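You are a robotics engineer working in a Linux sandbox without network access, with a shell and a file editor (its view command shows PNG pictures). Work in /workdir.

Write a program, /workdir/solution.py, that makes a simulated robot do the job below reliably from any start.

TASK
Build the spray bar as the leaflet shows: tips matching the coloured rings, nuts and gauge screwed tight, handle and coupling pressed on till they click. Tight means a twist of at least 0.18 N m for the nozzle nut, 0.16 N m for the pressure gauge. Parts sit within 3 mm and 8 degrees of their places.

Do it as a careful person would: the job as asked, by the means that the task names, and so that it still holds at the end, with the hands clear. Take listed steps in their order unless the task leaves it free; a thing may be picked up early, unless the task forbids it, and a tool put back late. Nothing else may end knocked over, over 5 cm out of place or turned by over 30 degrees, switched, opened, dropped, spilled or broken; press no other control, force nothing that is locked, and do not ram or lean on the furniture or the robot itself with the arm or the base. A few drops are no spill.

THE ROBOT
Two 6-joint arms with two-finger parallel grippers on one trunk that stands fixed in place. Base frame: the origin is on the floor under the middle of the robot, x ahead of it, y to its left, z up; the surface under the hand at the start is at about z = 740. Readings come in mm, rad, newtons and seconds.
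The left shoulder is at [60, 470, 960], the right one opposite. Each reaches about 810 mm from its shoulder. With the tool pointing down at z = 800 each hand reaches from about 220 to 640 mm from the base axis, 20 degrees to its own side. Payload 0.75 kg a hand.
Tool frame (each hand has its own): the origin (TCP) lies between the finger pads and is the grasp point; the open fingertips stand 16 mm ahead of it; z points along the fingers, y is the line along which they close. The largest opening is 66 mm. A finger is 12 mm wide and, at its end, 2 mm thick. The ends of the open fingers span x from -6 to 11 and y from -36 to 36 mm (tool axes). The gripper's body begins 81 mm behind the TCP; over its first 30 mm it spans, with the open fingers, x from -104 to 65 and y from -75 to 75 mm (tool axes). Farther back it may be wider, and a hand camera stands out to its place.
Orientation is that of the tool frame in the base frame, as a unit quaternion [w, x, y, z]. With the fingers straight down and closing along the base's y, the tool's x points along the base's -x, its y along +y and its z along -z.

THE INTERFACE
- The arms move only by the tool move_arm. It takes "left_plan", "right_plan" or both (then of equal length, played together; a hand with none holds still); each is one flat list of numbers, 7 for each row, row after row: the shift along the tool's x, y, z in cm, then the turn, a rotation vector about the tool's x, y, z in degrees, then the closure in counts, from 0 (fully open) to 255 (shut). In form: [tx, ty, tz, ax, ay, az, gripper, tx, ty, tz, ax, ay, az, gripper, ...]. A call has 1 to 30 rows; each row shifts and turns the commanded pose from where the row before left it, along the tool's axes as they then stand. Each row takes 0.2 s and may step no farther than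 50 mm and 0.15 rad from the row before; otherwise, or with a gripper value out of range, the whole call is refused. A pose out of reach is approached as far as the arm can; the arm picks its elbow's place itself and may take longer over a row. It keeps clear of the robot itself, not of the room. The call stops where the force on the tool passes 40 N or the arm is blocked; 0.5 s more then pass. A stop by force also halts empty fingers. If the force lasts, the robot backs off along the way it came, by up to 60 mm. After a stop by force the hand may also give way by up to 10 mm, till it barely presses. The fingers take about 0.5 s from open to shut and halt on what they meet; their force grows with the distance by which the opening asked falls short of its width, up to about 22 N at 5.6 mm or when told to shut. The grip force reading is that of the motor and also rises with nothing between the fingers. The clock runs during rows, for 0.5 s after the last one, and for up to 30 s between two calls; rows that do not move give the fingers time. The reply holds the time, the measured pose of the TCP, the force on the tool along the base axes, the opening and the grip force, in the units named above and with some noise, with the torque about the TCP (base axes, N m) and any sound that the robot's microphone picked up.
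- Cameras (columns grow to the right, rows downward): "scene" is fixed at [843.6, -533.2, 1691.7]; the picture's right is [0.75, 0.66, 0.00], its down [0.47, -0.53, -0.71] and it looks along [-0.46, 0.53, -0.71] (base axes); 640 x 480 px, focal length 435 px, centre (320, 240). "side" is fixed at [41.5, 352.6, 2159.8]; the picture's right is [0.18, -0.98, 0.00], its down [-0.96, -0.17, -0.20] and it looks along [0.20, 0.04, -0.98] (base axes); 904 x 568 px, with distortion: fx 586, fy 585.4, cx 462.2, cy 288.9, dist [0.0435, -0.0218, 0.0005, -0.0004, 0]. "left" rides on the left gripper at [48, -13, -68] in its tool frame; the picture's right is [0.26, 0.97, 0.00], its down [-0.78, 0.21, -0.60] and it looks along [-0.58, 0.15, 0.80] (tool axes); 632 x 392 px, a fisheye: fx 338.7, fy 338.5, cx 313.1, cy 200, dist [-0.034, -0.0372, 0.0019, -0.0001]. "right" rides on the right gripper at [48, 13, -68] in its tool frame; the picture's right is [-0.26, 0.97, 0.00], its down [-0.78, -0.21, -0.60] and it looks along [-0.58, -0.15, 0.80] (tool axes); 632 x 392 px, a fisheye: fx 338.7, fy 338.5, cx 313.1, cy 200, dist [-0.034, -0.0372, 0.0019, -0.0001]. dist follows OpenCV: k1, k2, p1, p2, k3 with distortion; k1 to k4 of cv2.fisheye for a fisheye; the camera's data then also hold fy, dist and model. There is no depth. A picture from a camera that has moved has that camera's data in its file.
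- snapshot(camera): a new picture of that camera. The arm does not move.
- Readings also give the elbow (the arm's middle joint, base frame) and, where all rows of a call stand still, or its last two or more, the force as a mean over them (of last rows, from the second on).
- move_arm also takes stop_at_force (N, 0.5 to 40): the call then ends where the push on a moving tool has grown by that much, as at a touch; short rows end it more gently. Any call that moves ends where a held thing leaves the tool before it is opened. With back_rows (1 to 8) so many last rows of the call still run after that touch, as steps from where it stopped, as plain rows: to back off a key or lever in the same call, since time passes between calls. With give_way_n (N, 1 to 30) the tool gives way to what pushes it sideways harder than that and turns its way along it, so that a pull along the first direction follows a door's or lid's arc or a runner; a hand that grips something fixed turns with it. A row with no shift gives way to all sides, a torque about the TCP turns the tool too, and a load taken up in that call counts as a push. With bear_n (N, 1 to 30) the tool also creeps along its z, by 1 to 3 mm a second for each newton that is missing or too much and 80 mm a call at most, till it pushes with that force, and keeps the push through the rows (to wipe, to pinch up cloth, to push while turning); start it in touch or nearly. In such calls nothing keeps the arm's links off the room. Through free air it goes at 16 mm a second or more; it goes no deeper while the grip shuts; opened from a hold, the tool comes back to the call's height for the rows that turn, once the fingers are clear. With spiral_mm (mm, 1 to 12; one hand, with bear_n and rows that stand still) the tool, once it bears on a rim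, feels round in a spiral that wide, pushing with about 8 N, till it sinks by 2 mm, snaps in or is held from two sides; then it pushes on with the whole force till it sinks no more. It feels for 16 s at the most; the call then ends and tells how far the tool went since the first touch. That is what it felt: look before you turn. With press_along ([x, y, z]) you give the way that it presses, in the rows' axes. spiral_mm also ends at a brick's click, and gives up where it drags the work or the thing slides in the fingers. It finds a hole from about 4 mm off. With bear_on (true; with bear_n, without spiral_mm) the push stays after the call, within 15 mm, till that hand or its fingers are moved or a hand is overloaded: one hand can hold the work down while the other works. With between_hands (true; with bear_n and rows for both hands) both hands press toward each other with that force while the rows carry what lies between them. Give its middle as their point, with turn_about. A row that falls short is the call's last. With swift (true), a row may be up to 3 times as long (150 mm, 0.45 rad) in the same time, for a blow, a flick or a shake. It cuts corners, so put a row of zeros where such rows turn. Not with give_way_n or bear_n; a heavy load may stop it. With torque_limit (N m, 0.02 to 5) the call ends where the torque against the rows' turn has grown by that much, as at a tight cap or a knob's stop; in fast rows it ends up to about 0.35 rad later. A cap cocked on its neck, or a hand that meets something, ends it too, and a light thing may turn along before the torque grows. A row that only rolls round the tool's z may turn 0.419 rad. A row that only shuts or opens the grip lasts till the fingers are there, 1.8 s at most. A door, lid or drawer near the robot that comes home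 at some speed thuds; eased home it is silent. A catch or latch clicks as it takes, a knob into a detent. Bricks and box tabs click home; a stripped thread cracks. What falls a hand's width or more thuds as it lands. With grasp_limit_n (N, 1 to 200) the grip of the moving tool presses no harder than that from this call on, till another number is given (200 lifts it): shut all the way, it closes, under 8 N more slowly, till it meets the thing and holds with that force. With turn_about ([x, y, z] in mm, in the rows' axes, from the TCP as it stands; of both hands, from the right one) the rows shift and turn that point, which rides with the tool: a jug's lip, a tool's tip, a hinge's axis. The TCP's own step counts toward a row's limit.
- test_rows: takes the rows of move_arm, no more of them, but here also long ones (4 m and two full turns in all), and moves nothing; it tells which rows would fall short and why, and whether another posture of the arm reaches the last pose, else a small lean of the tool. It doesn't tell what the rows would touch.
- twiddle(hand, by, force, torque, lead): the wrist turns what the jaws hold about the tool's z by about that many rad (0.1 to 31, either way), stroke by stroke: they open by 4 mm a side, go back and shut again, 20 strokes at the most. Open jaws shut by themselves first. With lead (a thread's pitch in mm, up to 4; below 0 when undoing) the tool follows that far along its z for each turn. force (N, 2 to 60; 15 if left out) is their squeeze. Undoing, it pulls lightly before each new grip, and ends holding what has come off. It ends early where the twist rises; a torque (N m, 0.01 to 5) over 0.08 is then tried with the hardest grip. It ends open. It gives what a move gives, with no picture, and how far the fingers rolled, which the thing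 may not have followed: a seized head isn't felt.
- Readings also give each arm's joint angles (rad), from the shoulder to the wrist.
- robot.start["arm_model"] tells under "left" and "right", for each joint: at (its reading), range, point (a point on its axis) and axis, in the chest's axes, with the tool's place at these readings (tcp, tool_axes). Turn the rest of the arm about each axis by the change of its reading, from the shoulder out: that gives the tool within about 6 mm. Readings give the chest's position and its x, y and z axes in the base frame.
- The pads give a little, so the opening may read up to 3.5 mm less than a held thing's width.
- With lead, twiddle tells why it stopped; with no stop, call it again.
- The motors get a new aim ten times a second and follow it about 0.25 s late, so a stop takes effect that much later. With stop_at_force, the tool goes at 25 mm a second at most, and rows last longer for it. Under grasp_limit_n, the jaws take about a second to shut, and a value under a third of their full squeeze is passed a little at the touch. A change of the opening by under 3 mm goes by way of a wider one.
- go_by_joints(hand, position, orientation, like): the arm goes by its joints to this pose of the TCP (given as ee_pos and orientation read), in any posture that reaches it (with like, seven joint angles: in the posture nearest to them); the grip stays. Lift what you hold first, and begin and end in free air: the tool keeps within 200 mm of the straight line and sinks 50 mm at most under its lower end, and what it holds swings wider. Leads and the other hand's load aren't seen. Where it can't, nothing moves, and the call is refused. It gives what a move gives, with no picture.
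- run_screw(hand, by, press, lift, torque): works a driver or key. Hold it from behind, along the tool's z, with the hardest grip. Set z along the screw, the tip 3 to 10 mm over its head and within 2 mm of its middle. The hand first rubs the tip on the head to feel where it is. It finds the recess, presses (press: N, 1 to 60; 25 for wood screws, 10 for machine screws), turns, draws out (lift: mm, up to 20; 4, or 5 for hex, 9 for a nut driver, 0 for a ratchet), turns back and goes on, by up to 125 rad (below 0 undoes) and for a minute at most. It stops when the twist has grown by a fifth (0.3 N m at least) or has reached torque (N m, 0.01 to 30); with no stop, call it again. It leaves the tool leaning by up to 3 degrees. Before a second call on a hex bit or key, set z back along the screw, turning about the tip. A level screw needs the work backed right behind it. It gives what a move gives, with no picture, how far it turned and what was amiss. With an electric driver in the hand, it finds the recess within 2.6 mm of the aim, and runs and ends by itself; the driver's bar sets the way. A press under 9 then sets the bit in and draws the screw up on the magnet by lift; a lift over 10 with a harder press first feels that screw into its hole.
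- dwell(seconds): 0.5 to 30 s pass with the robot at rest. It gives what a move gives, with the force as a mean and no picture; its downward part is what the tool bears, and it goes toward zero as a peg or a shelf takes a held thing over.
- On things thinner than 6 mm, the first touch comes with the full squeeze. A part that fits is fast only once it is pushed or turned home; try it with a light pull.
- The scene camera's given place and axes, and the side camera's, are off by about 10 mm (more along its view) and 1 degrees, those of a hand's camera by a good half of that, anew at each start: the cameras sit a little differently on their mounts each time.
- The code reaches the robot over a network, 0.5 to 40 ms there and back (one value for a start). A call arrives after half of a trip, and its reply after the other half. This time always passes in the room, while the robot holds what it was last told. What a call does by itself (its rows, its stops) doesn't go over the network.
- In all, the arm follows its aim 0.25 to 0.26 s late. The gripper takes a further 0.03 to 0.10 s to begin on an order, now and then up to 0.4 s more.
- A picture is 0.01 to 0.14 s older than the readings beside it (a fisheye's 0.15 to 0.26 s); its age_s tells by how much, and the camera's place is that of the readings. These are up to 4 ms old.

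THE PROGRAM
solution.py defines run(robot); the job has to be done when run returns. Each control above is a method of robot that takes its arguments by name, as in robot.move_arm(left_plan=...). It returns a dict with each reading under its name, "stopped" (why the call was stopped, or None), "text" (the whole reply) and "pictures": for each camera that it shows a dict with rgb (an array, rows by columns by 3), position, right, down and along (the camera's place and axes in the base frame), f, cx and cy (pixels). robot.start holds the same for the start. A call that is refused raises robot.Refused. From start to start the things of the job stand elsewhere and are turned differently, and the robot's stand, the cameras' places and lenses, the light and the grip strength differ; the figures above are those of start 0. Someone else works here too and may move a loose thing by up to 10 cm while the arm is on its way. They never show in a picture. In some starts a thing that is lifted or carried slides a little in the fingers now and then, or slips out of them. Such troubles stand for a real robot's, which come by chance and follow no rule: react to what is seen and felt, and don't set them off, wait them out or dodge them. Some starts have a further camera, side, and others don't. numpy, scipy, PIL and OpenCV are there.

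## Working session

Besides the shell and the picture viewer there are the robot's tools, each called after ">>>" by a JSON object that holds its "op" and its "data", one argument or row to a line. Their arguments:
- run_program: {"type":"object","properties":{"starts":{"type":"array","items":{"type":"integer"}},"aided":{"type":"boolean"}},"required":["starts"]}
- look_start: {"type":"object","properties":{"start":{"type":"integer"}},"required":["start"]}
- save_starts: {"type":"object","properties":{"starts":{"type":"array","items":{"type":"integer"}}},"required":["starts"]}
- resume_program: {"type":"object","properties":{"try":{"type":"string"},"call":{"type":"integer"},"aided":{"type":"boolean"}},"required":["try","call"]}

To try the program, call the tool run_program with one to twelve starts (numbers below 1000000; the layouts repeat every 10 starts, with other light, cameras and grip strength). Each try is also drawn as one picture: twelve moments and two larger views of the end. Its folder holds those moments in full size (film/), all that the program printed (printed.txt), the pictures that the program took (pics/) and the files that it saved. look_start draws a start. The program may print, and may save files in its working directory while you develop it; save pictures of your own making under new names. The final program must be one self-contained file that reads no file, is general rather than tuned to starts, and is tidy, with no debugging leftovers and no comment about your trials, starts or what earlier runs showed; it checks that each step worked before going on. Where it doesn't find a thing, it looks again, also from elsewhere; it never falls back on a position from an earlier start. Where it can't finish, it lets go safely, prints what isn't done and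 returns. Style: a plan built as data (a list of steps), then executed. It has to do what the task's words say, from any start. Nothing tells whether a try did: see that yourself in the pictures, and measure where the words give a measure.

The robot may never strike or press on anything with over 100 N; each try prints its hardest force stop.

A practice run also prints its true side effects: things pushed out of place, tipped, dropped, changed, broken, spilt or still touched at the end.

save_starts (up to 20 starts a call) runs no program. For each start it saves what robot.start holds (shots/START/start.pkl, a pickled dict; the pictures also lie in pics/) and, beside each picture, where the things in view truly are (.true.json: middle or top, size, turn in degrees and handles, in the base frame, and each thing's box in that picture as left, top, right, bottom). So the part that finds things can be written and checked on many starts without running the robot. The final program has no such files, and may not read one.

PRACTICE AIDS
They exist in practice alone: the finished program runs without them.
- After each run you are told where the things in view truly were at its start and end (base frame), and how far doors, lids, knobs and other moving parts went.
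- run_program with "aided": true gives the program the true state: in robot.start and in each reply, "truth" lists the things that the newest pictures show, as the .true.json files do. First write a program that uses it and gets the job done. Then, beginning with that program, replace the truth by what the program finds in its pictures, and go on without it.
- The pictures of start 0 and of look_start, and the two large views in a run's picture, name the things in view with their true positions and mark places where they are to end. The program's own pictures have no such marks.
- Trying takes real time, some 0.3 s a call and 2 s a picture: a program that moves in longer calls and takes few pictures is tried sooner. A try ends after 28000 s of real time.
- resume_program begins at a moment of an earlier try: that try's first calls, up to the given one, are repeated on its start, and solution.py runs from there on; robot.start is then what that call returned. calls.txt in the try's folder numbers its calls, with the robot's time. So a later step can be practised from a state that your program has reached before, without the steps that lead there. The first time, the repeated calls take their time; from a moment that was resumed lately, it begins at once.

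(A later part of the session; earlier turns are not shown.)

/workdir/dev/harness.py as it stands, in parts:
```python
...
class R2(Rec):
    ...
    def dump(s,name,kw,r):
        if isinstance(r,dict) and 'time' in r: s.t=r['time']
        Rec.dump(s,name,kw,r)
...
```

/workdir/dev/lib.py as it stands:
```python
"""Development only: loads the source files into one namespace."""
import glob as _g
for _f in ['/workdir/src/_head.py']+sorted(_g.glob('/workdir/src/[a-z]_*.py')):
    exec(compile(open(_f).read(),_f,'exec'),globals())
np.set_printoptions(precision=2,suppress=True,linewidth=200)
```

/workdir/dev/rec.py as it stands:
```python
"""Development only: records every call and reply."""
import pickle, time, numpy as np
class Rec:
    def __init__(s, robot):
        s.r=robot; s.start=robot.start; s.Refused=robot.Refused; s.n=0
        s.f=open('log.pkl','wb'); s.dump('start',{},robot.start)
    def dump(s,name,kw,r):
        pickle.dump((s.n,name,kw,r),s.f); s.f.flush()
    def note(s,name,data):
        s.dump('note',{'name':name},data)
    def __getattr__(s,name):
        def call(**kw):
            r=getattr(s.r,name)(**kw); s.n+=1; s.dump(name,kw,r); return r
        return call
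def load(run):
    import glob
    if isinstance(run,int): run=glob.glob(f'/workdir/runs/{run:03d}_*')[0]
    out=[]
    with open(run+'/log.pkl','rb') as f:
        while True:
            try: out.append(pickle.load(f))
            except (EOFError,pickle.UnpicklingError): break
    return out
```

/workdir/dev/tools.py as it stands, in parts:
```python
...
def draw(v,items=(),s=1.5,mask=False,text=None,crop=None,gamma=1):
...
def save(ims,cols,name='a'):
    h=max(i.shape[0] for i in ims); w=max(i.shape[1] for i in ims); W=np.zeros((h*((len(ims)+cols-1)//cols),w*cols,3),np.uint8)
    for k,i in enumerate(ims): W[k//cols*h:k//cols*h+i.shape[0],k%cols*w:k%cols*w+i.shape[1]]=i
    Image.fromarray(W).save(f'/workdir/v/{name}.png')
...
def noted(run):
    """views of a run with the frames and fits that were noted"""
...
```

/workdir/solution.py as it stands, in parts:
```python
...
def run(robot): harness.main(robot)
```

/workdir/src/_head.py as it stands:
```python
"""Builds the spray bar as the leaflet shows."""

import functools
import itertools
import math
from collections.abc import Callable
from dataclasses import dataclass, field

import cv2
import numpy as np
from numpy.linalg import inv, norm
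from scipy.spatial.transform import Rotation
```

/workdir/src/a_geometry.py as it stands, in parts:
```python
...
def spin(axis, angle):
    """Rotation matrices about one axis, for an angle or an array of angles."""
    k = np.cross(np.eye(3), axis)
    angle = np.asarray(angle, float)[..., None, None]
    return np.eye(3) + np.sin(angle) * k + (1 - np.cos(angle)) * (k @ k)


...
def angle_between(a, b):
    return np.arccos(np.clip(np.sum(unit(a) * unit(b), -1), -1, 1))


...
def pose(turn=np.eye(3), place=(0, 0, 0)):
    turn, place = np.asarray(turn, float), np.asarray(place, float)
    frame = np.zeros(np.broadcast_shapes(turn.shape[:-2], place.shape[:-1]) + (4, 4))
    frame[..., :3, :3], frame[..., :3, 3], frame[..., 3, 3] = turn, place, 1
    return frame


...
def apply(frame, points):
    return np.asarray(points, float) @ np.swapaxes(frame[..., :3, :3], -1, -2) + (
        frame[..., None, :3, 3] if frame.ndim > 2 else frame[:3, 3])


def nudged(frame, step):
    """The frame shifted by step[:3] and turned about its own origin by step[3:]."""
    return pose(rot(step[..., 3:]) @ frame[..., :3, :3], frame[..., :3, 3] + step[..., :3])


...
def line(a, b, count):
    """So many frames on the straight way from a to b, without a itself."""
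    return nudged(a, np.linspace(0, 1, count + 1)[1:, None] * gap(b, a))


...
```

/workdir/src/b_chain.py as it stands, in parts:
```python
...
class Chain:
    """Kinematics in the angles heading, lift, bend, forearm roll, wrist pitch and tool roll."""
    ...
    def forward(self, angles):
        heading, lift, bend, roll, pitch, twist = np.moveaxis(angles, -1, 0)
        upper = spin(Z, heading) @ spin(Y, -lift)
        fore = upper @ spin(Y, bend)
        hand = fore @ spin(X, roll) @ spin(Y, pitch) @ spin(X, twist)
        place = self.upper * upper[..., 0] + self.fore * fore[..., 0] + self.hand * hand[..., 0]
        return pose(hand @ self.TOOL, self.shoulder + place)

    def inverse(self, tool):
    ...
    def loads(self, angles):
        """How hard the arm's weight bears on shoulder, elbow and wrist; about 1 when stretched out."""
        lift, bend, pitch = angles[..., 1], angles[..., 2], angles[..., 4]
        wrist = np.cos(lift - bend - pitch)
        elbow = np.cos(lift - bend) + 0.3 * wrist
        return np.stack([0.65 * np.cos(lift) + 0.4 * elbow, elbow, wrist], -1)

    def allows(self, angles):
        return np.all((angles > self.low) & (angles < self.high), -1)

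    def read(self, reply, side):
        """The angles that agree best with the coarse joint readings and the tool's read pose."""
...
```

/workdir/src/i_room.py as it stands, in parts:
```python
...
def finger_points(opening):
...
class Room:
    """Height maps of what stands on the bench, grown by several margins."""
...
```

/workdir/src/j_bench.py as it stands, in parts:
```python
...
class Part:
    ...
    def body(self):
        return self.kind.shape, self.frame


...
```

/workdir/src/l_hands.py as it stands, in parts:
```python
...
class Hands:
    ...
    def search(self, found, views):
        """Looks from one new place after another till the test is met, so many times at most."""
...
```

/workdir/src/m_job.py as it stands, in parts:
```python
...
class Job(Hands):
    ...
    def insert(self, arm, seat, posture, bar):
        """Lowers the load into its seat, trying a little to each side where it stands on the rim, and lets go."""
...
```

```bash
cd /workdir; awk -F'[][ ]' '$2>=139 && $2<=200' runs/021_start33/trace.txt | grep -v -e barfit -e ' board' | cut -c1-150; tail -30 runs/021_start32/trace.txt | grep -v '^ ' | cut -c1-200
```

```text
[139 254s]   glide to (47.2 369.0 36.7) miss (-1.9 1.2 -3.5) Fz -5.2 w 33.0  
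[140 256s]   glide to (47.2 369.0 27.7) miss (-2.1 0.3 0.3) Fz 3.1 w 33.0  
[141 257s]   glide to (48.4 368.2 36.7) miss (3.1 -0.0 0.5) Fz -6.0 w 33.0  
[142 258s]   glide to (48.4 368.2 27.7) miss (-0.8 0.8 -1.0) Fz 3.4 w 33.0  
[143 259s]   closed 18.0 33.4 (47.5 369.2 26.7)
[144 261s]   glide to (47.5 369.2 66.7) miss (0.2 -1.1 -0.1) Fz -6.6 w 18.0  
[145 266s]  go left (-5.7 73.2 134.7) lean 15 miss (0.0 1.6 7.1) q [-0.9   0.4   0.4   0.12  1.34  2.73]
[146 266s]   load (3.8 -0.1 11.5) change (0.7 -0.1 -0.0) (0.0 -2.5 0.0) wide 0.42/36
[146 266s]   look left bar (-0.3 -0.5 0.2) 0.12 cpu 0.1
[147 268s]   glide to (0.5 69.5 104.7) miss (1.3 -0.0 -1.6) Fz 1.5 w 18.0  
[148 269s]   glide to (-0.2 69.5 113.7) miss (-1.0 -1.1 -1.8) Fz -2.4 w 18.0  
[149 270s]   glide to (-0.2 69.5 104.7) miss (-0.8 0.4 -3.8) Fz 4.2 w 18.0  
[150 272s]   glide to (0.5 69.3 113.7) miss (0.6 -1.2 3.9) Fz -5.0 w 18.0  
[151 274s]   glide to (0.5 69.3 104.7) miss (-1.3 1.1 -4.9) Fz 3.6 w 18.0  
[152 275s]   glide to (0.5 69.5 96.2) miss (-0.5 -1.0 3.1) Fz 0.5 w 18.0  
[153 277s]   glide to (0.5 69.5 119.7) miss (1.5 -0.8 3.0) Fz -4.0 w 18.0  
[154 277s]   load (1.7 -0.1 12.6) change (-2.1 -0.0 1.0) (-0.8 -19.8 -2.2) wide 0.43/39
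[154 277s]   look left bar (-0.4 -0.3 0.1) 0.10 cpu 0.1
[155 281s]   glide to (2.6 68.4 107.2) miss (-0.3 2.5 -3.2) Fz -4.3 w 18.0  
[156 282s]   glide to (2.8 67.0 116.2) miss (-0.1 -0.6 1.8) Fz -7.6 w 18.0  
[157 284s]   glide to (2.8 67.0 107.2) miss (-1.2 0.8 -1.9) Fz 2.6 w 18.0  
[158 285s]   glide to (3.3 67.2 116.2) miss (0.6 -1.2 1.1) Fz -7.1 w 18.0  
[159 286s]   glide to (3.3 67.2 107.2) miss (0.4 0.0 2.2) Fz 4.8 w 18.0  
[160 288s]   glide to (2.6 68.4 98.7) miss (1.2 -1.5 5.0) Fz 6.8 w 18.0  
[161 289s]   glide to (2.6 68.4 122.2) miss (1.4 0.7 -0.2) Fz -6.2 w 18.0  
[162 289s]   load (2.6 0.3 12.2) change (0.9 0.4 -0.3) (-0.0 0.6 -0.2) wide 0.37/39
[162 289s]   look left bar (-0.0 -0.3 -0.1) 0.08 cpu 0.1
[163 291s]   glide to (3.6 68.9 106.3) miss (-0.9 -0.4 -0.1) Fz 3.8 w 18.0  
[164 292s]   glide to (4.0 69.1 115.3) miss (0.3 0.3 -1.4) Fz -6.9 w 18.0  
[165 294s]   glide to (4.0 69.1 106.3) miss (0.2 0.6 0.8) Fz 3.5 w 18.0  
[166 295s]   glide to (3.8 68.7 115.3) miss (0.6 -0.3 -1.7) Fz -7.1 w 18.0  
[167 296s]   glide to (3.8 68.7 106.3) miss (-0.0 0.2 2.8) Fz 5.0 w 18.0  
[168 298s]   glide to (3.6 68.9 97.8) miss (0.8 -1.7 5.8) Fz 8.0 w 18.0  
[169 300s]   glide to (3.6 68.9 121.3) miss (-1.2 0.2 -2.5) Fz -6.0 w 18.0  
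[170 300s]   load (2.6 0.2 12.0) change (0.0 -0.0 -0.2) (0.0 -0.6 0.1) wide 0.43/38
[170 300s]   look left bar (0.0 -0.4 -0.1) 0.07 cpu 0.1
[171 301s]   glide to (1.2 68.8 106.0) miss (0.8 -0.1 1.3) Fz 3.3 w 18.0  
[172 302s]   glide to (0.8 68.9 115.0) miss (0.5 0.2 -0.6) Fz -8.4 w 18.0  
[173 304s]   glide to (0.8 68.9 106.0) miss (-1.1 1.3 -0.4) Fz 3.7 w 18.0  
[174 305s]   glide to (1.6 68.1 115.0) miss (-1.2 -1.9 -0.2) Fz -7.2 w 18.0  
[175 306s]   glide to (1.6 68.1 106.0) miss (0.7 0.3 1.3) Fz 3.7 w 18.0  
[176 308s]   glide to (1.2 68.8 97.5) miss (1.6 -1.2 6.2) Fz 8.5 w 18.0  
[177 309s]   glide to (1.2 68.8 121.0) miss (-0.7 -0.8 -0.5) Fz -6.3 w 18.0  
[178 309s]   load (2.6 0.0 12.1) change (0.0 -0.2 0.1) (-0.1 -0.6 -0.3) wide 0.41/38
[178 309s]   look left bar (0.1 -0.4 -0.2) 0.06 cpu 0.1
[179 311s]   glide to (2.4 69.8 106.1) miss (-0.5 -0.4 1.6) Fz 3.6 w 18.0  
[180 313s]   glide to (2.4 69.8 97.6) miss (0.2 -1.6 5.8) Fz 9.0 w 18.0  
[181 314s]   glide to (2.4 69.8 121.1) miss (-0.2 -0.0 -2.0) Fz -7.1 w 18.0  
[182 314s]   load (2.9 0.1 11.5) change (0.3 0.1 -0.6) (0.0 -1.4 0.1) wide 0.41/38
[182 314s]   look left bar (0.1 -0.5 -0.2) 0.10 cpu 0.1
[183 316s]   glide to (2.6 67.1 105.5) miss (1.2 -0.1 2.0) Fz 5.0 w 18.0  
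[184 317s]   glide to (2.0 67.2 114.5) miss (-1.1 1.1 -4.0) Fz -5.2 w 18.0  
[185 318s]   glide to (2.0 67.2 105.5) miss (0.4 -1.3 5.1) Fz 3.5 w 18.0  
[186 320s]   glide to (2.0 67.9 114.5) miss (-0.4 0.6 -3.9) Fz -7.6 w 18.0  
[187 321s]   glide to (2.0 67.9 105.5) miss (0.0 -0.8 1.8) Fz 4.6 w 18.0  
[188 322s]   glide to (2.6 67.1 97.0) miss (0.2 -1.2 6.7) Fz 8.5 w 18.0  
[188 322s] TROUBLE the strainer does not find its way in
[189 324s]   glide to (2.8 65.9 148.7) miss (0.8 -0.2 -1.8) Fz -7.7 w 18.0  
[190 327s]  go left (-218.6 -56.5 80.5) lean 39 miss (-0.3 0.6 0.2) q [-1.32  0.58  1.08  0.46  0.45  2.55]
[191 327s]   load (3.3 0.4 11.2) change (0.4 0.2 -0.2) (-1.1 6.7 -2.8) wide 0.50/42
[191 327s]   look left bar (0.1 -0.5 -0.0) 0.10 cpu 0.2
[192 328s]   glide to (-212.3 -66.6 33.3) miss (0.4 -2.3 27.5) Fz 4.0 w 18.0  
[193 329s]   glide to (-212.3 -66.6 23.3) miss (0.5 -2.4 37.5) Fz 4.6 w 18.0  
[196 334s]   glide to (-210.9 -66.8 127.2) miss (-1.7 7.0 34.3) Fz -7.3 w 33.0  
[196 334s]  route strainer (-213.6 -66.9 28.4) right cost 0.3 goals 1 cpu 0.4
[197 340s]  go left (-139.9 513.6 243.0) lean 1 miss (-3.8 0.8 -2.7) q [-0.14  1.64  1.9  -0.01  1.31 -0.14]
[198 343s]  go right (-210.4 -62.8 96.8) lean 10 miss (0.9 -2.8 1.0) q [1.   1.01 1.64 0.05 1.09 0.17]
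[199 343s]   look right bar (0.1 -0.5 -0.0) 0.10 cpu 0.8 red tip 0.68 (-159.2 -139.0 7.9) yellow tip 0.63 (-61.2 -275.9 8.4) strainer 0.11 (-227.7 -47
[199 343s] TROUBLE the strainer is not as it was seen before
[200 345s]   glide to (-213.0 -70.1 127.9) miss (-1.3 0.4 -2.7) Fz -8.1 w 33.2  
numpy.linalg.LinAlgError: Matrix is not positive definite
```

```bash
cd /workdir/dev; cat > u2.py <<'E'
from tools import *
def moves(runs,h):
    """true aims and rest angles for a try (a list of runs that follow one another)"""
    L=[]
    for r in runs:
        l=load('/workdir/runs/'+r); 
        if L: L=[x for x in L if x[0]<=l[1][0]-1]+l[1:]
        else: L=l
    st=L[0][3]; ch=Chain(st,h); q=ch.read(st,h); T=ch.forward(q); out=[]; aim=q
    for n,name,kw,r in L:
        if name=='move_arm' and h+'_plan' in kw:
            rows=np.array(kw[h+'_plan']).reshape(-1,7); A=[aim]
            for w in rows: T=T@pose(rot(np.radians(w[3:6])),w[:3]*10); A.append(ch.inverse(T))
            aim=A[-1]; q1=ch.read(r,h)
            out.append(dict(n=n,q0=q,q=q1,A=np.array(A),F=np.array(r[h+'_force']),Tq=np.array(r[h+'_torque']),swift=kw.get('swift'),text=r['text'],w=r[h+'_width'],T=T,ch=ch,rows=rows)); q=q1
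    return out
if __name__=='__main__':
    D={}
    for runs in(['019_start30','020_start30'],['019_start31'],['021_start32'],['021_start33']):
        for h in('left','right'): D[runs[0],h]=moves(runs,h)
    pickle.dump(D,open('u2.pkl','wb'))
    for m in D['021_start33','left']:
        if 139<=m['n']<=153 or 190<=m['n']<=196: print(m['n'],'dq',((m['q']-m['q0'])*1000).round(),'daim',((m['A'][-1]-m['A'][0])*1000).round(),'e',((m['q']-m['A'][-1])*1000).round())
    print([m['text'][:600] for m in D['021_start33','left'] if m['n']==192])
E
python u2.py
```

```text
139 dq [ 3. 14. 14. 11. 13.  8.] daim [ 6. 49. 30. 14. 19.  8.] e [ -4. -11. -46. -27.  45.   6.]
140 dq [ -0.  -8.   2.  -5. -11.  -7.] daim [  2. -39.  -4. -10. -23. -10.] e [ -6.  20. -39. -21.  56.   9.]
141 dq [  1.   0. -35.   5.  23.  -1.] daim [ -1.  40. -25.   7.  20.   7.] e [ -4. -20. -50. -23.  59.   1.]
142 dq [  0.   0.  38.  -4. -40.   3.] daim [  1. -41.  29. -10. -27.   3.] e [ -5.  21. -41. -18.  47.   2.]
143 dq [ 1.  0.  0. -2.  1.  1.] daim [0. 0. 0. 0. 0. 0.] e [ -3.  21. -40. -20.  47.   3.]
144 dq [  0.  53. -37.  -5.  95.  -4.] daim [ -2.  96. -29.  -1.  87.  -9.] e [ -1. -22. -49. -24.  56.   7.]
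145 dq [-538. -122. -432.  159. -170. 2879.] daim [-540. -112. -366.  148. -203. 2873.] e [   1.  -32. -116.  -12.   89.   12.]
147 dq [  -3.   22.  128.   16. -142.  -21.] daim [  -9.   12.  105.   15. -128.  -24.] e [  7. -22. -93. -12.  75.  15.]
148 dq [ -2.  11.  -9. -10.  21.  10.] daim [ -2.  20. -16.  -9.  24.  12.] e [  8. -31. -86. -14.  72.  14.]
149 dq [ -1.  -4.  30.  10. -31.  -7.] daim [  1. -41.  25.  16. -24. -15.] e [  6.   6. -81. -19.  66.  22.]
150 dq [ -1.  -3. -60.   1.  53.   2.] daim [  5.  44. -36.  -8.  34.   9.] e [   1.  -40. -105.   -9.   84.   15.]
151 dq [  4.   5.  68.  -9. -61.  -9.] daim [  2. -42.  39.  -3. -39.  -7.] e [  2.   7. -76. -15.  62.  14.]
152 dq [-4. -6. -8.  9. -3.  4.] daim [ -6.  -8. -21.  13.  -6.   8.] e [  5.  10. -62. -19.  66.   9.]
153 dq [  2.   6. -68.  -1.  73.  14.] daim [  4.  56. -32. -10.  63.   8.] e [  2. -40. -99. -10.  77.  15.]
190 dq [-361. -132.   33.  -27. -210.  105.] daim [-362. -181.   12.  -39. -199.  114.] e [  5.  40. -24. -35.  37.  47.]
192 dq [  1. -44. -69. -64.  68.  75.] daim [   2. -116. -166. -143.  153.  170.] e [  4. 111.  73.  44. -47. -48.]
193 dq [ 0. -0. -0.  0. -0.  0.] daim [  1. -92. -80. -36.  63.  56.] e [   4.  203.  153.   79. -110. -104.]
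194 dq [  1.  72.  76.  61. -61. -82.] daim [ -3. 106.  88.  38. -66. -59.] e [   8.  169.  141.  103. -105. -128.]
195 dq [-0.  1.  1.  3. -1. -3.] daim [0. 0. 0. 0. 0. 0.] e [   7.  170.  142.  106. -106. -130.]
196 dq [ -0. 160.  65. -14.  18.   6.] daim [  1. 145.  34.  -7.  25.  -4.] e [   7.  185.  172.   99. -113. -120.]
["time: 328.2\nleft_ee_pos: [255.4, -141.7, 815.2]\nleft_orientation: [0.135, 0.814, -0.491, 0.279]\nleft_force: [-3.9, 12.9, 4.0]\nleft_torque: [0.05, 0.11, -0.13]\nleft_width: 18.0\nleft_gripper_force: 33.1\nleft_joint angles: [1.321, 0.843, 0.0, 1.208, -0.391, 0.52, -2.623]\nleft_elbow: [125.0, 215.2, 1115.0]\nleft hand out of reach, approached as far as the arm can: row 3 (row 3: the arm would meet the robot's body; short by 11.0 mm and 0.035 rad)\nright_ee_pos: [332.9, -429.8, 990.0]\nright_orientation: [0.005, 0.003, 1.0, 0.003]\nright_force: [0.5, -0.3, 0.1]\nright_torque: [-0.02, 0.01, -0.01]\nright_w"]
```

```bash
cd /workdir/dev; cat > u3.py <<'E'
from tools import *
D=pickle.load(open('u2.pkl','rb'))
def table(M):
    out=[]; way=np.zeros(6); 
    for m in M:
        if 'out of reach' in m['text']: break
        A=m['A']; d=np.diff(A,axis=0); run=np.zeros(6)
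        for j in range(6):
            k=[i for i in range(len(d)) if abs(d[i,j])>2e-4]
            if k:
                way[j]=np.sign(d[k[-1],j]); i=k[-1]
                while i>=0 and d[i,j]*way[j]>-1e-4: run[j]+=abs(d[i,j]); i-=1
        still=int(np.sum(np.abs(m['rows'][:,:6]).sum(1)<1e-6))
        out.append(dict(m,way=way.copy(),run=run,still=still,moved=m['q']-m['q0'],last=d[len(d)-1-still] if still<len(d) else 0*way))
    return out
for key,M in D.items():
    T=[m for m in table(M) if abs(m['F'][2])<9 and abs(m['rows'][-1,6]-M[0]['rows'][-1,6])<999 and len(m['rows'])>m['still']+1 and np.abs(m['rows'][:,5]).sum()<150]
    if len(T)<25: continue
    ch=T[0]['ch']; Q=np.array([m['q'] for m in T]); TT=np.array([m['T'] for m in T]); W=np.array([m['way'] for m in T]); Run=np.array([m['run'] for m in T]); L=ch.loads(Q)
    ok=Run>np.array([8,45,25,10,12,10])/1000
    def res(x):
        aim=ch.inverse(nudged(np.eye(4),x[:6])@TT); e=(Q-aim)*1000
        s=x[6:12]*np.ones_like(e); s[:,1]+=x[12]*(L[:,0]-.8); s[:,2]+=x[13]*(L[:,1]-1)
        g=np.zeros_like(e); g[:,1]=x[14]*L[:,0]+x[17]; g[:,2]=x[15]*L[:,1]; g[:,4]=x[16]*L[:,2]
        return e+W*s-g
    r=least_squares(lambda x:np.r_[(res(x)*ok).ravel(),x[17]*.1],np.zeros(18),loss='soft_l1',x_scale=np.r_[1,1,1,.002,.002,.002,np.ones(12)]); x=r.x; R=res(x)
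    print(key,len(T),'C',x[:3],x[3:6]*1000,'slack',x[6:14],'sag',x[14:])
    print('   sd',[round(float(R[ok[:,j],j].std()),1) for j in range(6)],'auto',[round(float(np.corrcoef(R[:-1,j][ok[:-1,j]&ok[1:,j]],R[1:,j][ok[:-1,j]&ok[1:,j]])[0,1]),2) for j in range(6)])
    if key==('021_start33','left'):
        for m,rr,o in list(zip(T,R,ok))[35:75]: print(m['n'],m['q'][1:3],'way',m['way'].astype(int),'moved',(m['moved']*1000).round()[1:3],'last',(m['last']*1000).round()[1:3],'r',np.where(o,rr.round(),np.nan))
E
python u3.py
```

```text
('019_start30', 'left') 55 C [ 11.48 -15.15   5.49] [-14.1  -10.77   1.23] slack [ 2.55 13.88  5.47  2.18  3.05  2.32 12.59  2.68] sag [-25.96   7.95  17.99   2.61]
   sd [1.8, 2.1, 3.6, 1.9, 3.7, 4.1] auto [0.11, 0.05, 0.31, 0.08, 0.32, 0.35]
('019_start30', 'right') 124 C [ 9.89 19.68  7.83] [ 18.39 -10.7    0.37] slack [ 2.38 15.63  7.99  1.1   4.59  4.07 12.94  6.61] sag [-24.88   7.16  -1.05  -1.5 ]
   sd [3.6, 3.0, 5.8, 2.3, 5.5, 7.0] auto [0.13, 0.22, 0.33, 0.19, 0.31, 0.62]
('019_start31', 'left') 30 C [ 11.62 -13.44   4.54] [-11.98 -10.55   1.45] slack [ 3.23 15.3   8.41  1.86  2.93  2.7  15.38 -0.67] sag [-24.16   6.89   8.76   0.85]
   sd [3.8, 1.6, 3.6, 2.4, 3.9, 8.9] auto [0.1, 0.25, 0.2, 0.5, 0.04, 0.01]
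('019_start31', 'right') 48 C [12.74 18.54  6.68] [ 16.74 -12.41  -1.64] slack [ 1.85 13.66  7.8   2.67  2.81  2.24 17.77 11.58] sag [-18.28   9.14  -7.13  -6.31]
   sd [2.7, 3.6, 5.3, 2.2, 4.3, 3.1] auto [0.08, 0.02, 0.41, 0.19, 0.17, -0.07]
('021_start32', 'left') 43 C [ 12.45 -16.07   6.52] [-15.14 -11.97   0.1 ] slack [ 2.13 14.5   9.92  1.74  1.64  2.64 14.7   0.88] sag [-21.93   9.48   0.35  -0.98]
   sd [1.7, 2.2, 5.5, 2.4, 4.9, 3.4] auto [0.07, -0.04, -0.13, -0.12, -0.22, 0.14]
('021_start32', 'right') 89 C [12.31 17.83  6.63] [ 16.46 -11.57  -0.36] slack [ 3.24 13.86  8.83  3.7   4.26  4.35 18.23 -0.8 ] sag [-21.96   6.42   8.76  -3.19]
   sd [2.4, 2.9, 6.3, 2.5, 5.1, 3.6] auto [0.41, -0.0, 0.29, -0.06, 0.29, 0.35]
('021_start33', 'left') 35 C [18.22 -8.92  2.34] [ -7.66 -16.84  -1.01] slack [ 1.83 14.38  8.07  3.43  2.93  3.36 14.05 -7.61] sag [-21.76   9.84   1.61  -0.62]
   sd [1.7, 2.3, 4.2, 2.8, 3.3, 3.5] auto [0.26, 0.06, 0.11, -0.18, 0.04, -0.32]
('021_start33', 'right') 49 C [12.87 19.41  5.97] [ 19.58 -13.45   0.45] slack [ 3.42 14.93  8.5   3.06  2.74  2.69 13.06  2.32] sag [-27.02   4.1   13.04   0.64]
   sd [1.7, 2.5, 4.4, 3.9, 4.5, 4.3] auto [0.05, 0.32, 0.2, 0.13, 0.16, 0.23]
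```

```bash
cd /workdir; awk -F'[][ ]' '($2>=223 && $2<=239) || ($2>=273 && $2<=289)' runs/021_start33/trace.txt | grep -v -e barfit -e ' board' | sed -E 's/(red|yellow|blue) tip [^)]*\)//g; s/(nut|handle|gauge|coupling) [^)]*\)//g' | cut -c1-150; cd dev; cat > u1.py <<'E'
from tools import *
V=noted('021_start33')
ims=[]
for v in V:
    if v.n in(199,224,226,228,243,275,282,285):
        ims.append(draw(v,v.items[1:],s=2.5,crop=((-222,-52,8),64)))
print([v.n for v in V if v.n>190])
save(ims,4,'a')
E
python u1.py
```

```text
[223 381s]  go left (-140.6 514.0 241.8) lean 1 miss (1.3 -1.0 -1.9) q [-0.14  1.63  1.89 -0.01  1.3  -0.14]
[224 384s]  go right (-234.9 -37.9 90.5) lean 51 miss (0.8 -12.5 11.3) q [ 1.37  0.74  1.41 -0.54  1.54 -0.51]
[225 384s]   look right bar (0.4 -0.1 -0.1) -0.09 cpu 0.8  strainer 0.37 (-225.9 -48.0 9.6) t96
[226 386s]  go right (-231.8 -40.5 93.6) lean 61 miss (-0.8 -11.0 12.0) q [ 1.38  0.74  1.41 -0.55  1.55 -0.48]
[227 386s]   look right bar (0.5 -0.2 0.2) -0.21 cpu 0.8  strainer 0.39 (-226.2 -47.5 6.7) t88
[228 388s]  go right (-233.5 -38.9 91.1) lean 48 miss (0.5 -10.7 11.3) q [ 1.38  0.74  1.4  -0.55  1.55 -0.48]
[229 388s]   look right bar (0.4 -0.5 -0.1) -0.28 cpu 1.0  strainer 0.39 (-226.3 -47.5 8.4) t89
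[230 390s]   glide to (-224.6 -49.5 18.1) miss (0.6 -10.4 76.2) Fz 1.6 w 33.0  
[231 391s]   glide to (-224.6 -49.5 6.1) miss (0.5 -10.3 88.2) Fz 2.3 w 33.0  
[232 392s]   glide to (-224.8 -44.3 15.1) miss (0.7 -15.3 79.1) Fz 2.6 w 33.0  
[233 393s]   glide to (-224.8 -44.3 6.1) miss (0.7 -15.3 88.1) Fz 2.2 w 33.0  
[234 394s]   glide to (-225.0 -39.3 15.1) miss (0.9 -20.3 79.0) Fz 2.2 w 33.0  
[235 394s]   glide to (-225.0 -39.3 6.1) miss (0.5 -20.3 87.9) Fz 1.5 w 33.0  
[236 395s]   closed 0.0 25.8 (-224.5 -59.6 93.9)
[238 398s] TROUBLE the fingers did not close on the strainer as they should
[239 399s]   glide to (-225.1 -60.4 138.9) miss (-0.7 -2.4 -1.9) Fz -6.2 w 33.0  
[273 493s]  go left (-140.5 514.1 242.0) lean 1 miss (0.7 -0.1 -2.4) q [-0.15  1.62  1.88 -0.    1.31 -0.15]
[274 496s]  go right (-232.2 -41.0 94.3) lean 57 miss (2.8 0.8 0.1) q [ 1.41  0.64  1.35 -0.64  1.61  2.62]
[275 496s]   look right bar (0.4 0.8 -0.4) -1.29 cpu 1.4    
[275 496s] TROUBLE the strainer is not as it was seen before
[276 499s]   glide to (-222.2 -49.2 128.0) miss (-1.1 -0.6 -0.7) Fz -6.0 w 33.0  
[277 502s]  go right (-246.2 43.3 177.2) lean 17 miss (-1.9 -1.5 -1.3) q [ 1.33  1.02  1.38 -0.27  1.16  1.62]
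[278 502s]   look right bar (0.7 -0.0 -0.1) -0.12 cpu 1.4      strainer 0.35 (-223.7 -49.7 4.8) t80
[278 502s]  route strainer (-223.7 -49.7 4.8) right cost 8.5 goals 48 cpu 3.5
[279 509s]  go right (-221.8 -52.1 97.5) lean 0 miss (0.7 0.7 -0.0) q [1.05 1.09 1.76 0.05 0.86 2.03]
[280 509s]   look right bar (0.7 -0.0 -0.0) -0.12 cpu 0.9     strainer 0.41 (-227.4 -46.0 13.6) t78
[281 513s]  go right (-232.6 -39.7 95.0) lean 53 miss (2.0 2.2 2.7) q [ 1.4   0.69  1.37 -0.6   1.56  2.6 ]
[282 513s]   look right bar (3.4 -0.6 -0.9) -0.08 cpu 1.2   
[282 513s] TROUBLE the strainer is not as it was seen before
[283 516s]   glide to (-223.2 -46.2 130.2) miss (-0.5 -0.7 -2.7) Fz -7.3 w 33.0  
[283 516s]  route strainer (-227.4 -46.0 13.6) right cost 3.5 goals 1 cpu 0.2
[284 517s]  go right (-232.6 -39.7 95.0) lean 53 miss (-0.6 -0.0 2.6) q [ 1.41  0.7   1.38 -0.6   1.56  2.61]
[285 517s]   look right bar (3.9 -0.8 -1.0) 0.12 cpu 1.4     t11
[285 517s] TROUBLE the strainer is not as it was seen before
[286 520s]   glide to (-226.4 -48.2 130.6) miss (-0.5 1.4 -2.1) Fz -7.7 w 33.0  
[286 520s]  route strainer (-227.4 -46.0 13.6) right cost 3.5 goals 1 cpu 0.2
[287 522s]  go right (-232.6 -39.7 95.0) lean 53 miss (0.5 -0.6 1.3) q [ 1.41  0.69  1.38 -0.6   1.56  2.61]
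[288 522s]   look right bar (3.7 -1.0 -1.3) 0.28 cpu 1.1   
[288 522s] TROUBLE the strainer is not as it was seen before
[288 522s] END
[289 525s]   glide to (-225.1 -48.7 129.9) miss (-0.4 0.3 -1.6) Fz -6.1 w 33.0  
[191, 199, 202, 205, 211, 222, 225, 227, 229, 241, 243, 245, 268, 270, 272, 275, 278, 280, 282, 285, 288]
```

View /workdir/v/a.png

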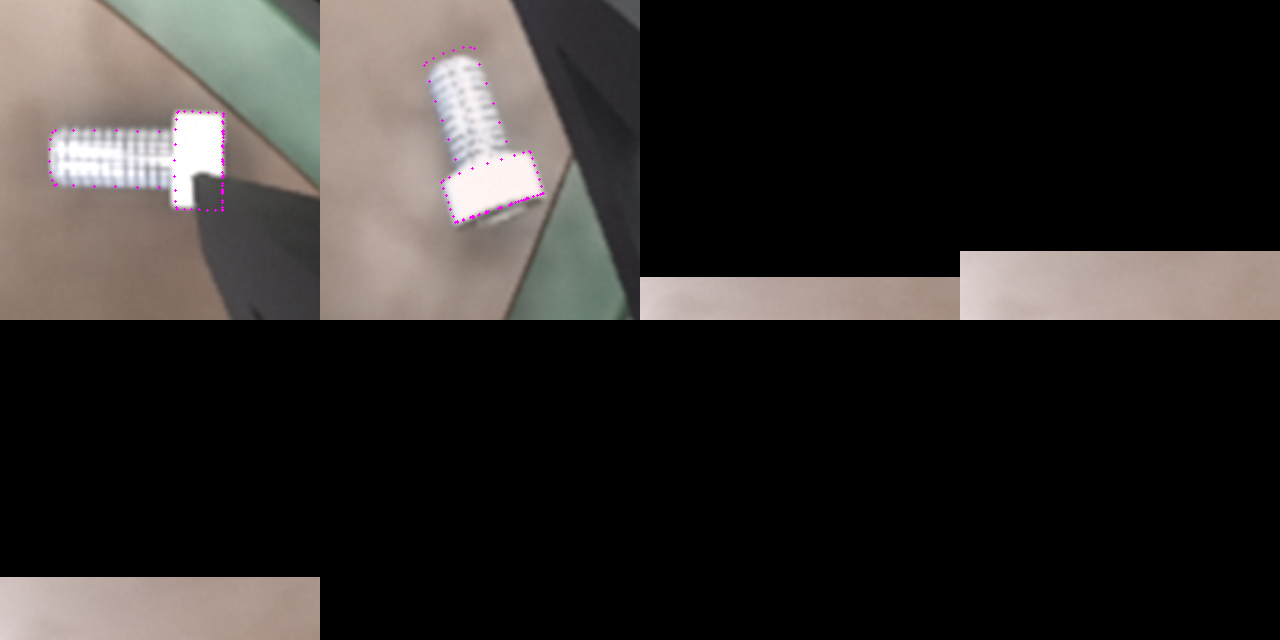

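```bash
cd /workdir; cat > solution.py <<'E'
import sys; sys.path.insert(0,'/workdir/dev')
from lib import *
import pickle
def run(robot):
    rng=np.random.default_rng(1); out=[]
    for side,s in(('right',1),('left',-1)):
        arm=Arm(robot,side); ch=arm.chain; T0=ch.forward(arm.aim); n=0
        while n<260:
            T=pose(spin(Z,rng.uniform(-3.2,3.2))@spin(Y,rng.uniform(-1.1,1.1))@DOWN,(rng.uniform(215,400),s*rng.uniform(-470,250),rng.uniform(765,900)))
            q=ch.inverse(T)
            if not ch.allows(q) or norm(gap(ch.forward(q),T))>.1: continue
            if s*q[0]<0.95 and rng.random()<0.93: continue
            g=gap(inv(T0)@T,np.eye(4)); n+=1
            try: r=robot.test_rows(**{side+'_plan':np.r_[g[:3]/10,np.degrees(g[3:]),0].tolist()})['text']
            except robot.Refused as e: r='REFUSED '+str(e)
            out.append((side,q,T,r))
    pickle.dump((out,robot.start),open('body.pkl','wb'))
E
```

```text
(no output)
```

>>> {"op": "run_program", "data": {
  "starts": [0]
}}

```text
start 0: the program ran to its end; ended at 2 s after 520 calls; force stops 0; side effects: none; picture: runs/022_start0/film.png
truly, at the start (base frame, mm): nozzle strainer middle [283.0, -54.0, 764.0], turned 147.0 degrees; red spray tip middle [304.0, -131.0, 759.0], turned 51.0 degrees; nozzle strainer middle [382.0, 194.0, 764.0], turned -36.0 degrees; yellow spray tip middle [574.0, -7.0, 759.0], turned 126.0 degrees; nozzle strainer middle [304.0, 0.0, 764.0], turned -163.0 degrees; blue spray tip middle [574.0, -271.0, 759.0], turned 57.0 degrees; nozzle strainer middle [542.0, 161.0, 764.0], turned -89.0 degrees; yellow spray tip middle [562.0, -218.0, 759.0], turned 41.0 degrees; nozzle strainer middle [292.0, 83.0, 764.0], turned -167.0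 degrees; red spray tip middle [387.0, -360.0, 759.0], turned 129.0 degrees; nozzle nut middle [358.0, 342.0, 760.0], turned -151.0 degrees; nozzle nut middle [517.0, 264.0, 760.0], turned 13.0 degrees; nozzle nut middle [649.0, 256.0, 752.0], turned -41.0 degrees; nozzle nut middle [274.0, 265.0, 760.0], turned -24.0 degrees; nozzle nut middle [639.0, 164.0, 752.0], turned 27.0 degrees; pressure gauge middle [317.0, -405.0, 771.0], turned 141.0 degrees
truly, at the end (base frame, mm): nozzle strainer middle [283.0, -54.0, 764.0], turned 147.0 degrees; red spray tip middle [304.0, -131.0, 759.0], turned 51.0 degrees; nozzle strainer middle [382.0, 194.0, 764.0], turned -36.0 degrees; yellow spray tip middle [574.0, -7.0, 759.0], turned 126.0 degrees; nozzle strainer middle [304.0, 0.0, 764.0], turned -163.0 degrees; blue spray tip middle [574.0, -271.0, 759.0], turned 57.0 degrees; nozzle strainer middle [542.0, 161.0, 764.0], turned -89.0 degrees; yellow spray tip middle [562.0, -218.0, 759.0], turned 41.0 degrees; nozzle strainer middle [292.0, 83.0, 764.0], turned -167.0 degrees; red spray tip middle [387.0, -360.0, 759.0], turned 129.0 degrees; nozzle nut middle [358.0, 342.0, 760.0], turned -151.0 degrees; nozzle nut middle [517.0, 264.0, 760.0], turned 13.0 degrees; nozzle nut middle [649.0, 256.0, 752.0], turned -41.0 degrees; nozzle nut middle [274.0, 265.0, 760.0], turned -24.0 degrees; nozzle nut middle [639.0, 164.0, 752.0], turned 27.0 degrees; pressure gauge middle [317.0, -405.0, 771.0], turned 141.0 degrees
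```

```bash
cd /workdir/dev; cat > u4.py <<'E'
from tools import *
import re,collections
out,st=pickle.load(open('/workdir/runs/022_start0/body.pkl','rb'))
c=collections.Counter(re.sub(r'[-\d.]+','#',o[3])[:130] for o in out)
for k,v in c.most_common(8): print(v,repr(k))
ch={h:Chain(st,h) for h in('left','right')}; print(ch['left'].upper,ch['left'].fore,ch['left'].hand,ch['left'].shoulder,ch['left'].low,ch['left'].high)
R=[]
for side,q,T,r in out:
    w=T[:3,3]-ch[side].hand*T[:3,2]; s=1 if side=='right' else -1
    R.append((w[0],s*w[1],w[2],T[0,3],s*T[1,3],T[2,3],s*q[0],np.degrees(angle_between(T[:3,2],-Z)),'body' in r,'short' in r and 'body' not in r and 'no row' not in r))
R=np.array(R); bad=R[:,8]>0
print(bad.sum())
im=np.full((700,900,3),255,np.uint8)
for r in R: cv2.circle(im,(int(650+r[1]),int(600-r[0]*1.3)),3,(255,0,0) if r[8] else (0,0,255) if r[9] else (0,160,0),-1)
for x in range(0,450,50): cv2.line(im,(0,int(600-x*1.3)),(900,int(600-x*1.3)),(200,200,200)); cv2.putText(im,str(x),(2,int(600-x*1.3)),0,.4,(0,0,0))
for y in range(-600,250,100): cv2.line(im,(650+y,0),(650+y,700),(200,200,200)); cv2.putText(im,str(y),(650+y,690),0,.4,(0,0,0))
save([im],1)
E
python u4.py
```

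```text
345 'every row is in reach'
35 "right hand would fall short: row # (row #: the arm would meet the robot's body; short by # mm and # rad; no clear posture reaches "
34 'left hand would fall short: row # (row #: joint # at its end (# is at the shoulder); short by # mm and # rad; another posture of t'
33 'right hand would fall short: row # (row #: joint # at its end (# is at the shoulder); short by # mm and # rad; another posture of '
27 "left hand would fall short: row # (row #: the arm would meet the robot's body; short by # mm and # rad; no clear posture reaches t"
14 'left hand would fall short: row # (row #: joint # at its end (# is at the shoulder); short by # mm and # rad; no clear posture rea'
11 'left hand would fall short: row # (row #: the arm would meet the other arm; short by # mm and # rad; no clear posture reaches the '
9 'right hand would fall short: row # (row #: joint # at its end (# is at the shoulder); short by # mm and # rad; no clear posture re'
305.813576238139 300.01137363133415 199.7266882559905 [ 60.19 470.18 960.  ] [-2.99  0.18  0.3  -2.99  0.25 -3.  ] [2.99 3.13 2.85 3.   2.14 2.99]
62
```

View /workdir/v/a.png

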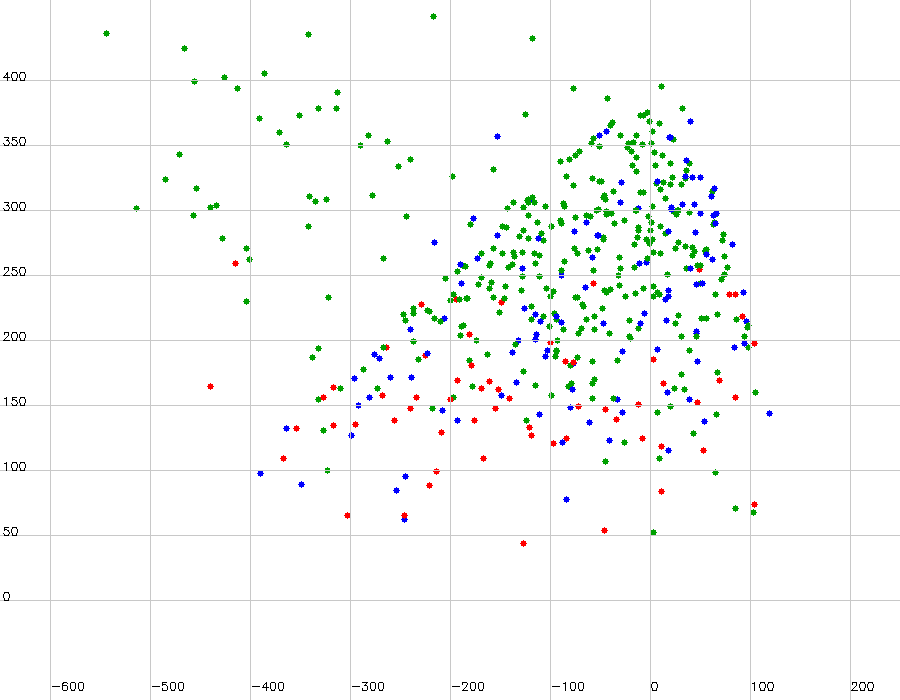

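```bash
cd /workdir/dev; cat >> u4.py <<'E'
use=np.array([('body' in o[3]) or o[3].startswith('every') for o in out]); O=[o for o,u in zip(out,use) if u]; bad=np.array(['body' in o[3] for o in O])
T=np.array([o[2] for o in O]); Q=np.array([o[1] for o in O])
best=[]
for x in(-100,-60,-30,0,30,60):
  for z in(0,-50,-90,-120,-160,-200):
    P=apply(T,np.array([[x,0,z]]))[:,0]
    for k in(0,.3,.6,1,2,4):
      for zc in (800,850,900,2000):
        f=P[:,0]+k*(np.maximum(P[:,2]-zc,0) if zc<2000 else P[:,2]-850)
        o=np.argsort(f); e=np.cumsum(~bad[o])+bad.sum()-np.cumsum(bad[o]); best.append((e.min(),x,z,k,zc,round(f[o][e.argmin()]),round(f[bad].max()),int((f[~bad]<f[bad].max()).sum())))
for b in sorted(best)[:5]+sorted(best,key=lambda b:b[-1])[:4]: print(b)
for o in O:
    w=o[2][:3,3]-200*o[2][:3,2]
    if 'body' in o[3] and w[0]>185: print(o[0],o[1],o[2][:3,3].round(),w.round(),o[2][:3,0],re.search('short by [^;]*',o[3])[0])
print(collections.Counter(re.search(r'joint \d',o[3])[0] for o in out if 'joint' in o[3]))
for o in [o for o in out if 'joint' in o[3] and 'no clear' in o[3]][:8]: print(o[0],o[1],o[3][40:130])
E
python u4.py | tail -34
```

```text
305.813576238139 300.01137363133415 199.7266882559905 [ 60.19 470.18 960.  ] [-2.99  0.18  0.3  -2.99  0.25 -3.  ] [2.99 3.13 2.85 3.   2.14 2.99]
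62
(np.int64(17), -30, -120, 4, 900, 236, 412, 148)
(np.int64(17), -30, -90, 4, 900, 231, 292, 72)
(np.int64(18), -30, -90, 2, 900, 232, 259, 37)
(np.int64(20), -30, -50, 2, 850, 248, 316, 91)
(np.int64(20), 0, -120, 2, 900, 232, 311, 99)
(np.int64(21), 0, -90, 2, 900, 240, 251, 34)
(np.int64(23), -30, -90, 1, 900, 231, 251, 35)
(np.int64(18), -30, -90, 2, 900, 232, 259, 37)
(np.int64(22), -30, -90, 0.6, 850, 237, 267, 41)
right [ 1.34  0.19  0.45 -0.43  1.91 -0.64] [248. -19. 792.] [197. 105. 941.] [ 0.28 -0.69  0.67] short by 10.0 mm and 0.087 rad
right [ 1.15  0.71  1.46 -0.11  1.17 -0.24] [ 235. -126.  769.] [244. -56. 956.] [-0.11 -0.93  0.35] short by 6.0 mm and 0.035 rad
right [ 1.21  0.35  0.82  1.    0.53 -1.33] [220. 199. 800.] [255.  49. 928.] [ 0.14 -0.62 -0.77] short by 36.0 mm and 0.192 rad
right [ 0.99  1.21  2.3  -0.55  1.13 -0.36] [ 219. -398.  833.] [ 194. -264.  979.] [ 0.14 -0.72  0.68] short by 10.0 mm and 0.052 rad
right [ 1.11  1.01  2.02 -0.63  0.86 -0.71] [ 269. -251.  789.] [ 204. -181.  965.] [ 0.59 -0.65  0.48] short by 11.0 mm and 0.105 rad
right [1.26 0.35 0.61 0.04 1.28 2.15] [229.  87. 788.] [235.  80. 988.] [-0.62  0.78  0.05] short by 8.0 mm and 0.017 rad
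right [ 1.09  1.11  2.19 -0.61  1.39 -0.32] [ 230. -388.  861.] [ 188. -224.  968.] [ 0.13 -0.52  0.84] short by 5.0 mm and 0.035 rad
right [ 0.96  0.97  2.12 -0.4   0.91  2.84] [ 230. -332.  766.] [ 228. -228.  937.] [-0.02  0.85 -0.52] short by 45.0 mm and 0.227 rad
right [ 1.21  0.94  1.71 -0.02  0.52  0.06] [220. -49. 806.] [ 198. -100.  998.] [-0.38 -0.88 -0.28] short by 19.0 mm and 0.105 rad
right [1.27 0.25 0.55 0.38 0.67 2.53] [225. 209. 788.] [235.  86. 945.] [-0.06  0.78  0.62] short by 23.0 mm and 0.087 rad
left [-0.27  1.21  2.45  0.2   0.56 -2.86] [225. 445. 769.] [259. 414. 964.] [ 0.72 -0.65 -0.23] short by 23.0 mm and 0.122 rad
left [-1.09  0.92  1.86  0.27  1.2   0.28] [225. 261. 797.] [229. 148. 962.] [-0.02  0.83  0.56] short by 17.0 mm and 0.087 rad
left [-1.3   0.36  0.49 -0.02  1.41 -2.51] [215. -99. 827.] [ 218.  -92. 1027.] [-0.35 -0.94  0.04] short by 12.0 mm and 0.035 rad
left [-1.02  1.1   2.   -0.17  0.54  0.72] [231. 161. 800.] [231. 193. 997.] [ 0.02  0.99 -0.16] short by 5.0 mm and 0.035 rad
Counter({'joint 6': 84, 'joint 4': 6})
right [ 1.37  0.56  1.21 -1.4   0.77 -1.17] 1: joint 6 at its end (1 is at the shoulder); short by 97.0 mm and 1.03 rad; no clear post
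right [ 1.56  1.21  2.38 -1.35  1.04 -0.46] 1: joint 6 at its end (1 is at the shoulder); short by 94.0 mm and 1.466 rad; no clear pos
right [ 1.26  0.86  1.89 -1.55  0.89 -0.66] 1: joint 6 at its end (1 is at the shoulder); short by 74.0 mm and 1.379 rad; no clear pos
right [ 1.53  0.89  1.76 -1.24  1.06 -0.82] 1: joint 6 at its end (1 is at the shoulder); short by 80.0 mm and 1.466 rad; no clear pos
right [ 1.42  0.8   1.55 -1.48  0.56 -1.18] 1: joint 6 at its end (1 is at the shoulder); short by 73.0 mm and 0.75 rad; no clear post
right [ 1.18  0.95  1.84 -0.15  0.62 -2.06] 1: joint 6 at its end (1 is at the shoulder); short by 78.0 mm and 0.942 rad; no clear pos
right [ 1.25  0.64  1.28 -0.26  0.68 -2.41] 1: joint 6 at its end (1 is at the shoulder); short by 63.0 mm and 0.559 rad; no clear pos
right [ 1.28  0.65  1.41 -0.82  0.67 -1.49] 1: joint 6 at its end (1 is at the shoulder); short by 94.0 mm and 1.065 rad; no clear pos
```

```bash
cd /workdir/dev; cat >> u4.py <<'E'
print('---')
best=[]
for name,pts in(('hand',np.vstack([Room.BODY,finger_points(66)])),('body',Room.BODY),('core',np.array([(x,y,z) for x in(-30,30) for y in(-76,76) for z in(-75,-110)])),('ax',np.array([(0,0,z) for z in range(0,-200,-20)]))):
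    P=apply(T,pts)
    for b in range(800,1000,10):
        for k in(.5,1,2,4,20):
            f=(P[...,0]+k*np.maximum(P[...,2]-b,0)).min(1)
            o=np.argsort(f); e=np.cumsum(~bad[o])+bad.sum()-np.cumsum(bad[o]); best.append((int(e.min()),name,b,k,round(f[o][e.argmin()]),round(f[bad].max()),int((f[~bad]<f[bad].max()).sum())))
for b in sorted(best)[:5]+sorted(best,key=lambda b:b[-1])[:6]: print(b)
E
python u4.py | sed -n '/^---/,$p'
```

```text
---
(4, 'hand', 830, 4, 175, 248, 121)
(4, 'hand', 840, 20, 175, 383, 237)
(6, 'hand', 830, 20, 175, 583, 238)
(6, 'hand', 840, 4, 171, 208, 68)
(7, 'hand', 820, 2, 179, 217, 57)
(11, 'hand', 840, 2, 171, 177, 12)
(15, 'hand', 820, 1, 181, 181, 15)
(13, 'hand', 850, 4, 168, 172, 15)
(15, 'hand', 830, 1, 173, 175, 16)
(17, 'hand', 850, 2, 160, 172, 18)
(15, 'hand', 800, 1, 185, 201, 20)
```

```bash
cd /workdir/dev; cat > u5.py <<'E'
import re,glob,numpy as np
from rec import load
P=[]
for f in sorted(glob.glob('/workdir/runs/0[12][019]_*/trace.txt')):
    G=[np.array([float(x) for x in (m[1]+' '+m[2]+' '+m[3]).split()]) for m in re.finditer(r'glide to \((.*?)\) miss \((.*?)\) Fz (\S+)',open(f).read())]
    for a,b in zip(G,G[1:]):
        if abs(a[2]-b[2]-8.5)<.11 and b[6]<6: P.append(np.r_[a[:2]+a[3:5]-b[:2],b[3:5],a[5],b[5]])
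    L=load(f[:-10]); print(f[14:25],[n for n,_,_,r in L if isinstance(r,dict) and 'out of reach' in r.get('text','')])
P=np.array(P); print(len(P),P.std(0).round(2),P.mean(0).round(2),np.corrcoef(P[:,:2].ravel(),P[:,2:4].ravel())[0,1],np.corrcoef(P[:,4],P[:,5])[0,1])
E
python u5.py
```

```text
019_start30 []
019_start31 []
020_start30 []
021_start32 []
021_start33 [109, 110, 192, 193, 224, 226, 228, 230, 231, 232, 233, 234, 235, 242, 244, 246, 247, 251, 253, 257, 259]
23 [0.79 0.97 0.63 0.65 1.8  2.18] [-0.12  0.2  -0.07 -0.12  0.44  0.42] 0.23598914100472151 -0.14426391000490366
```

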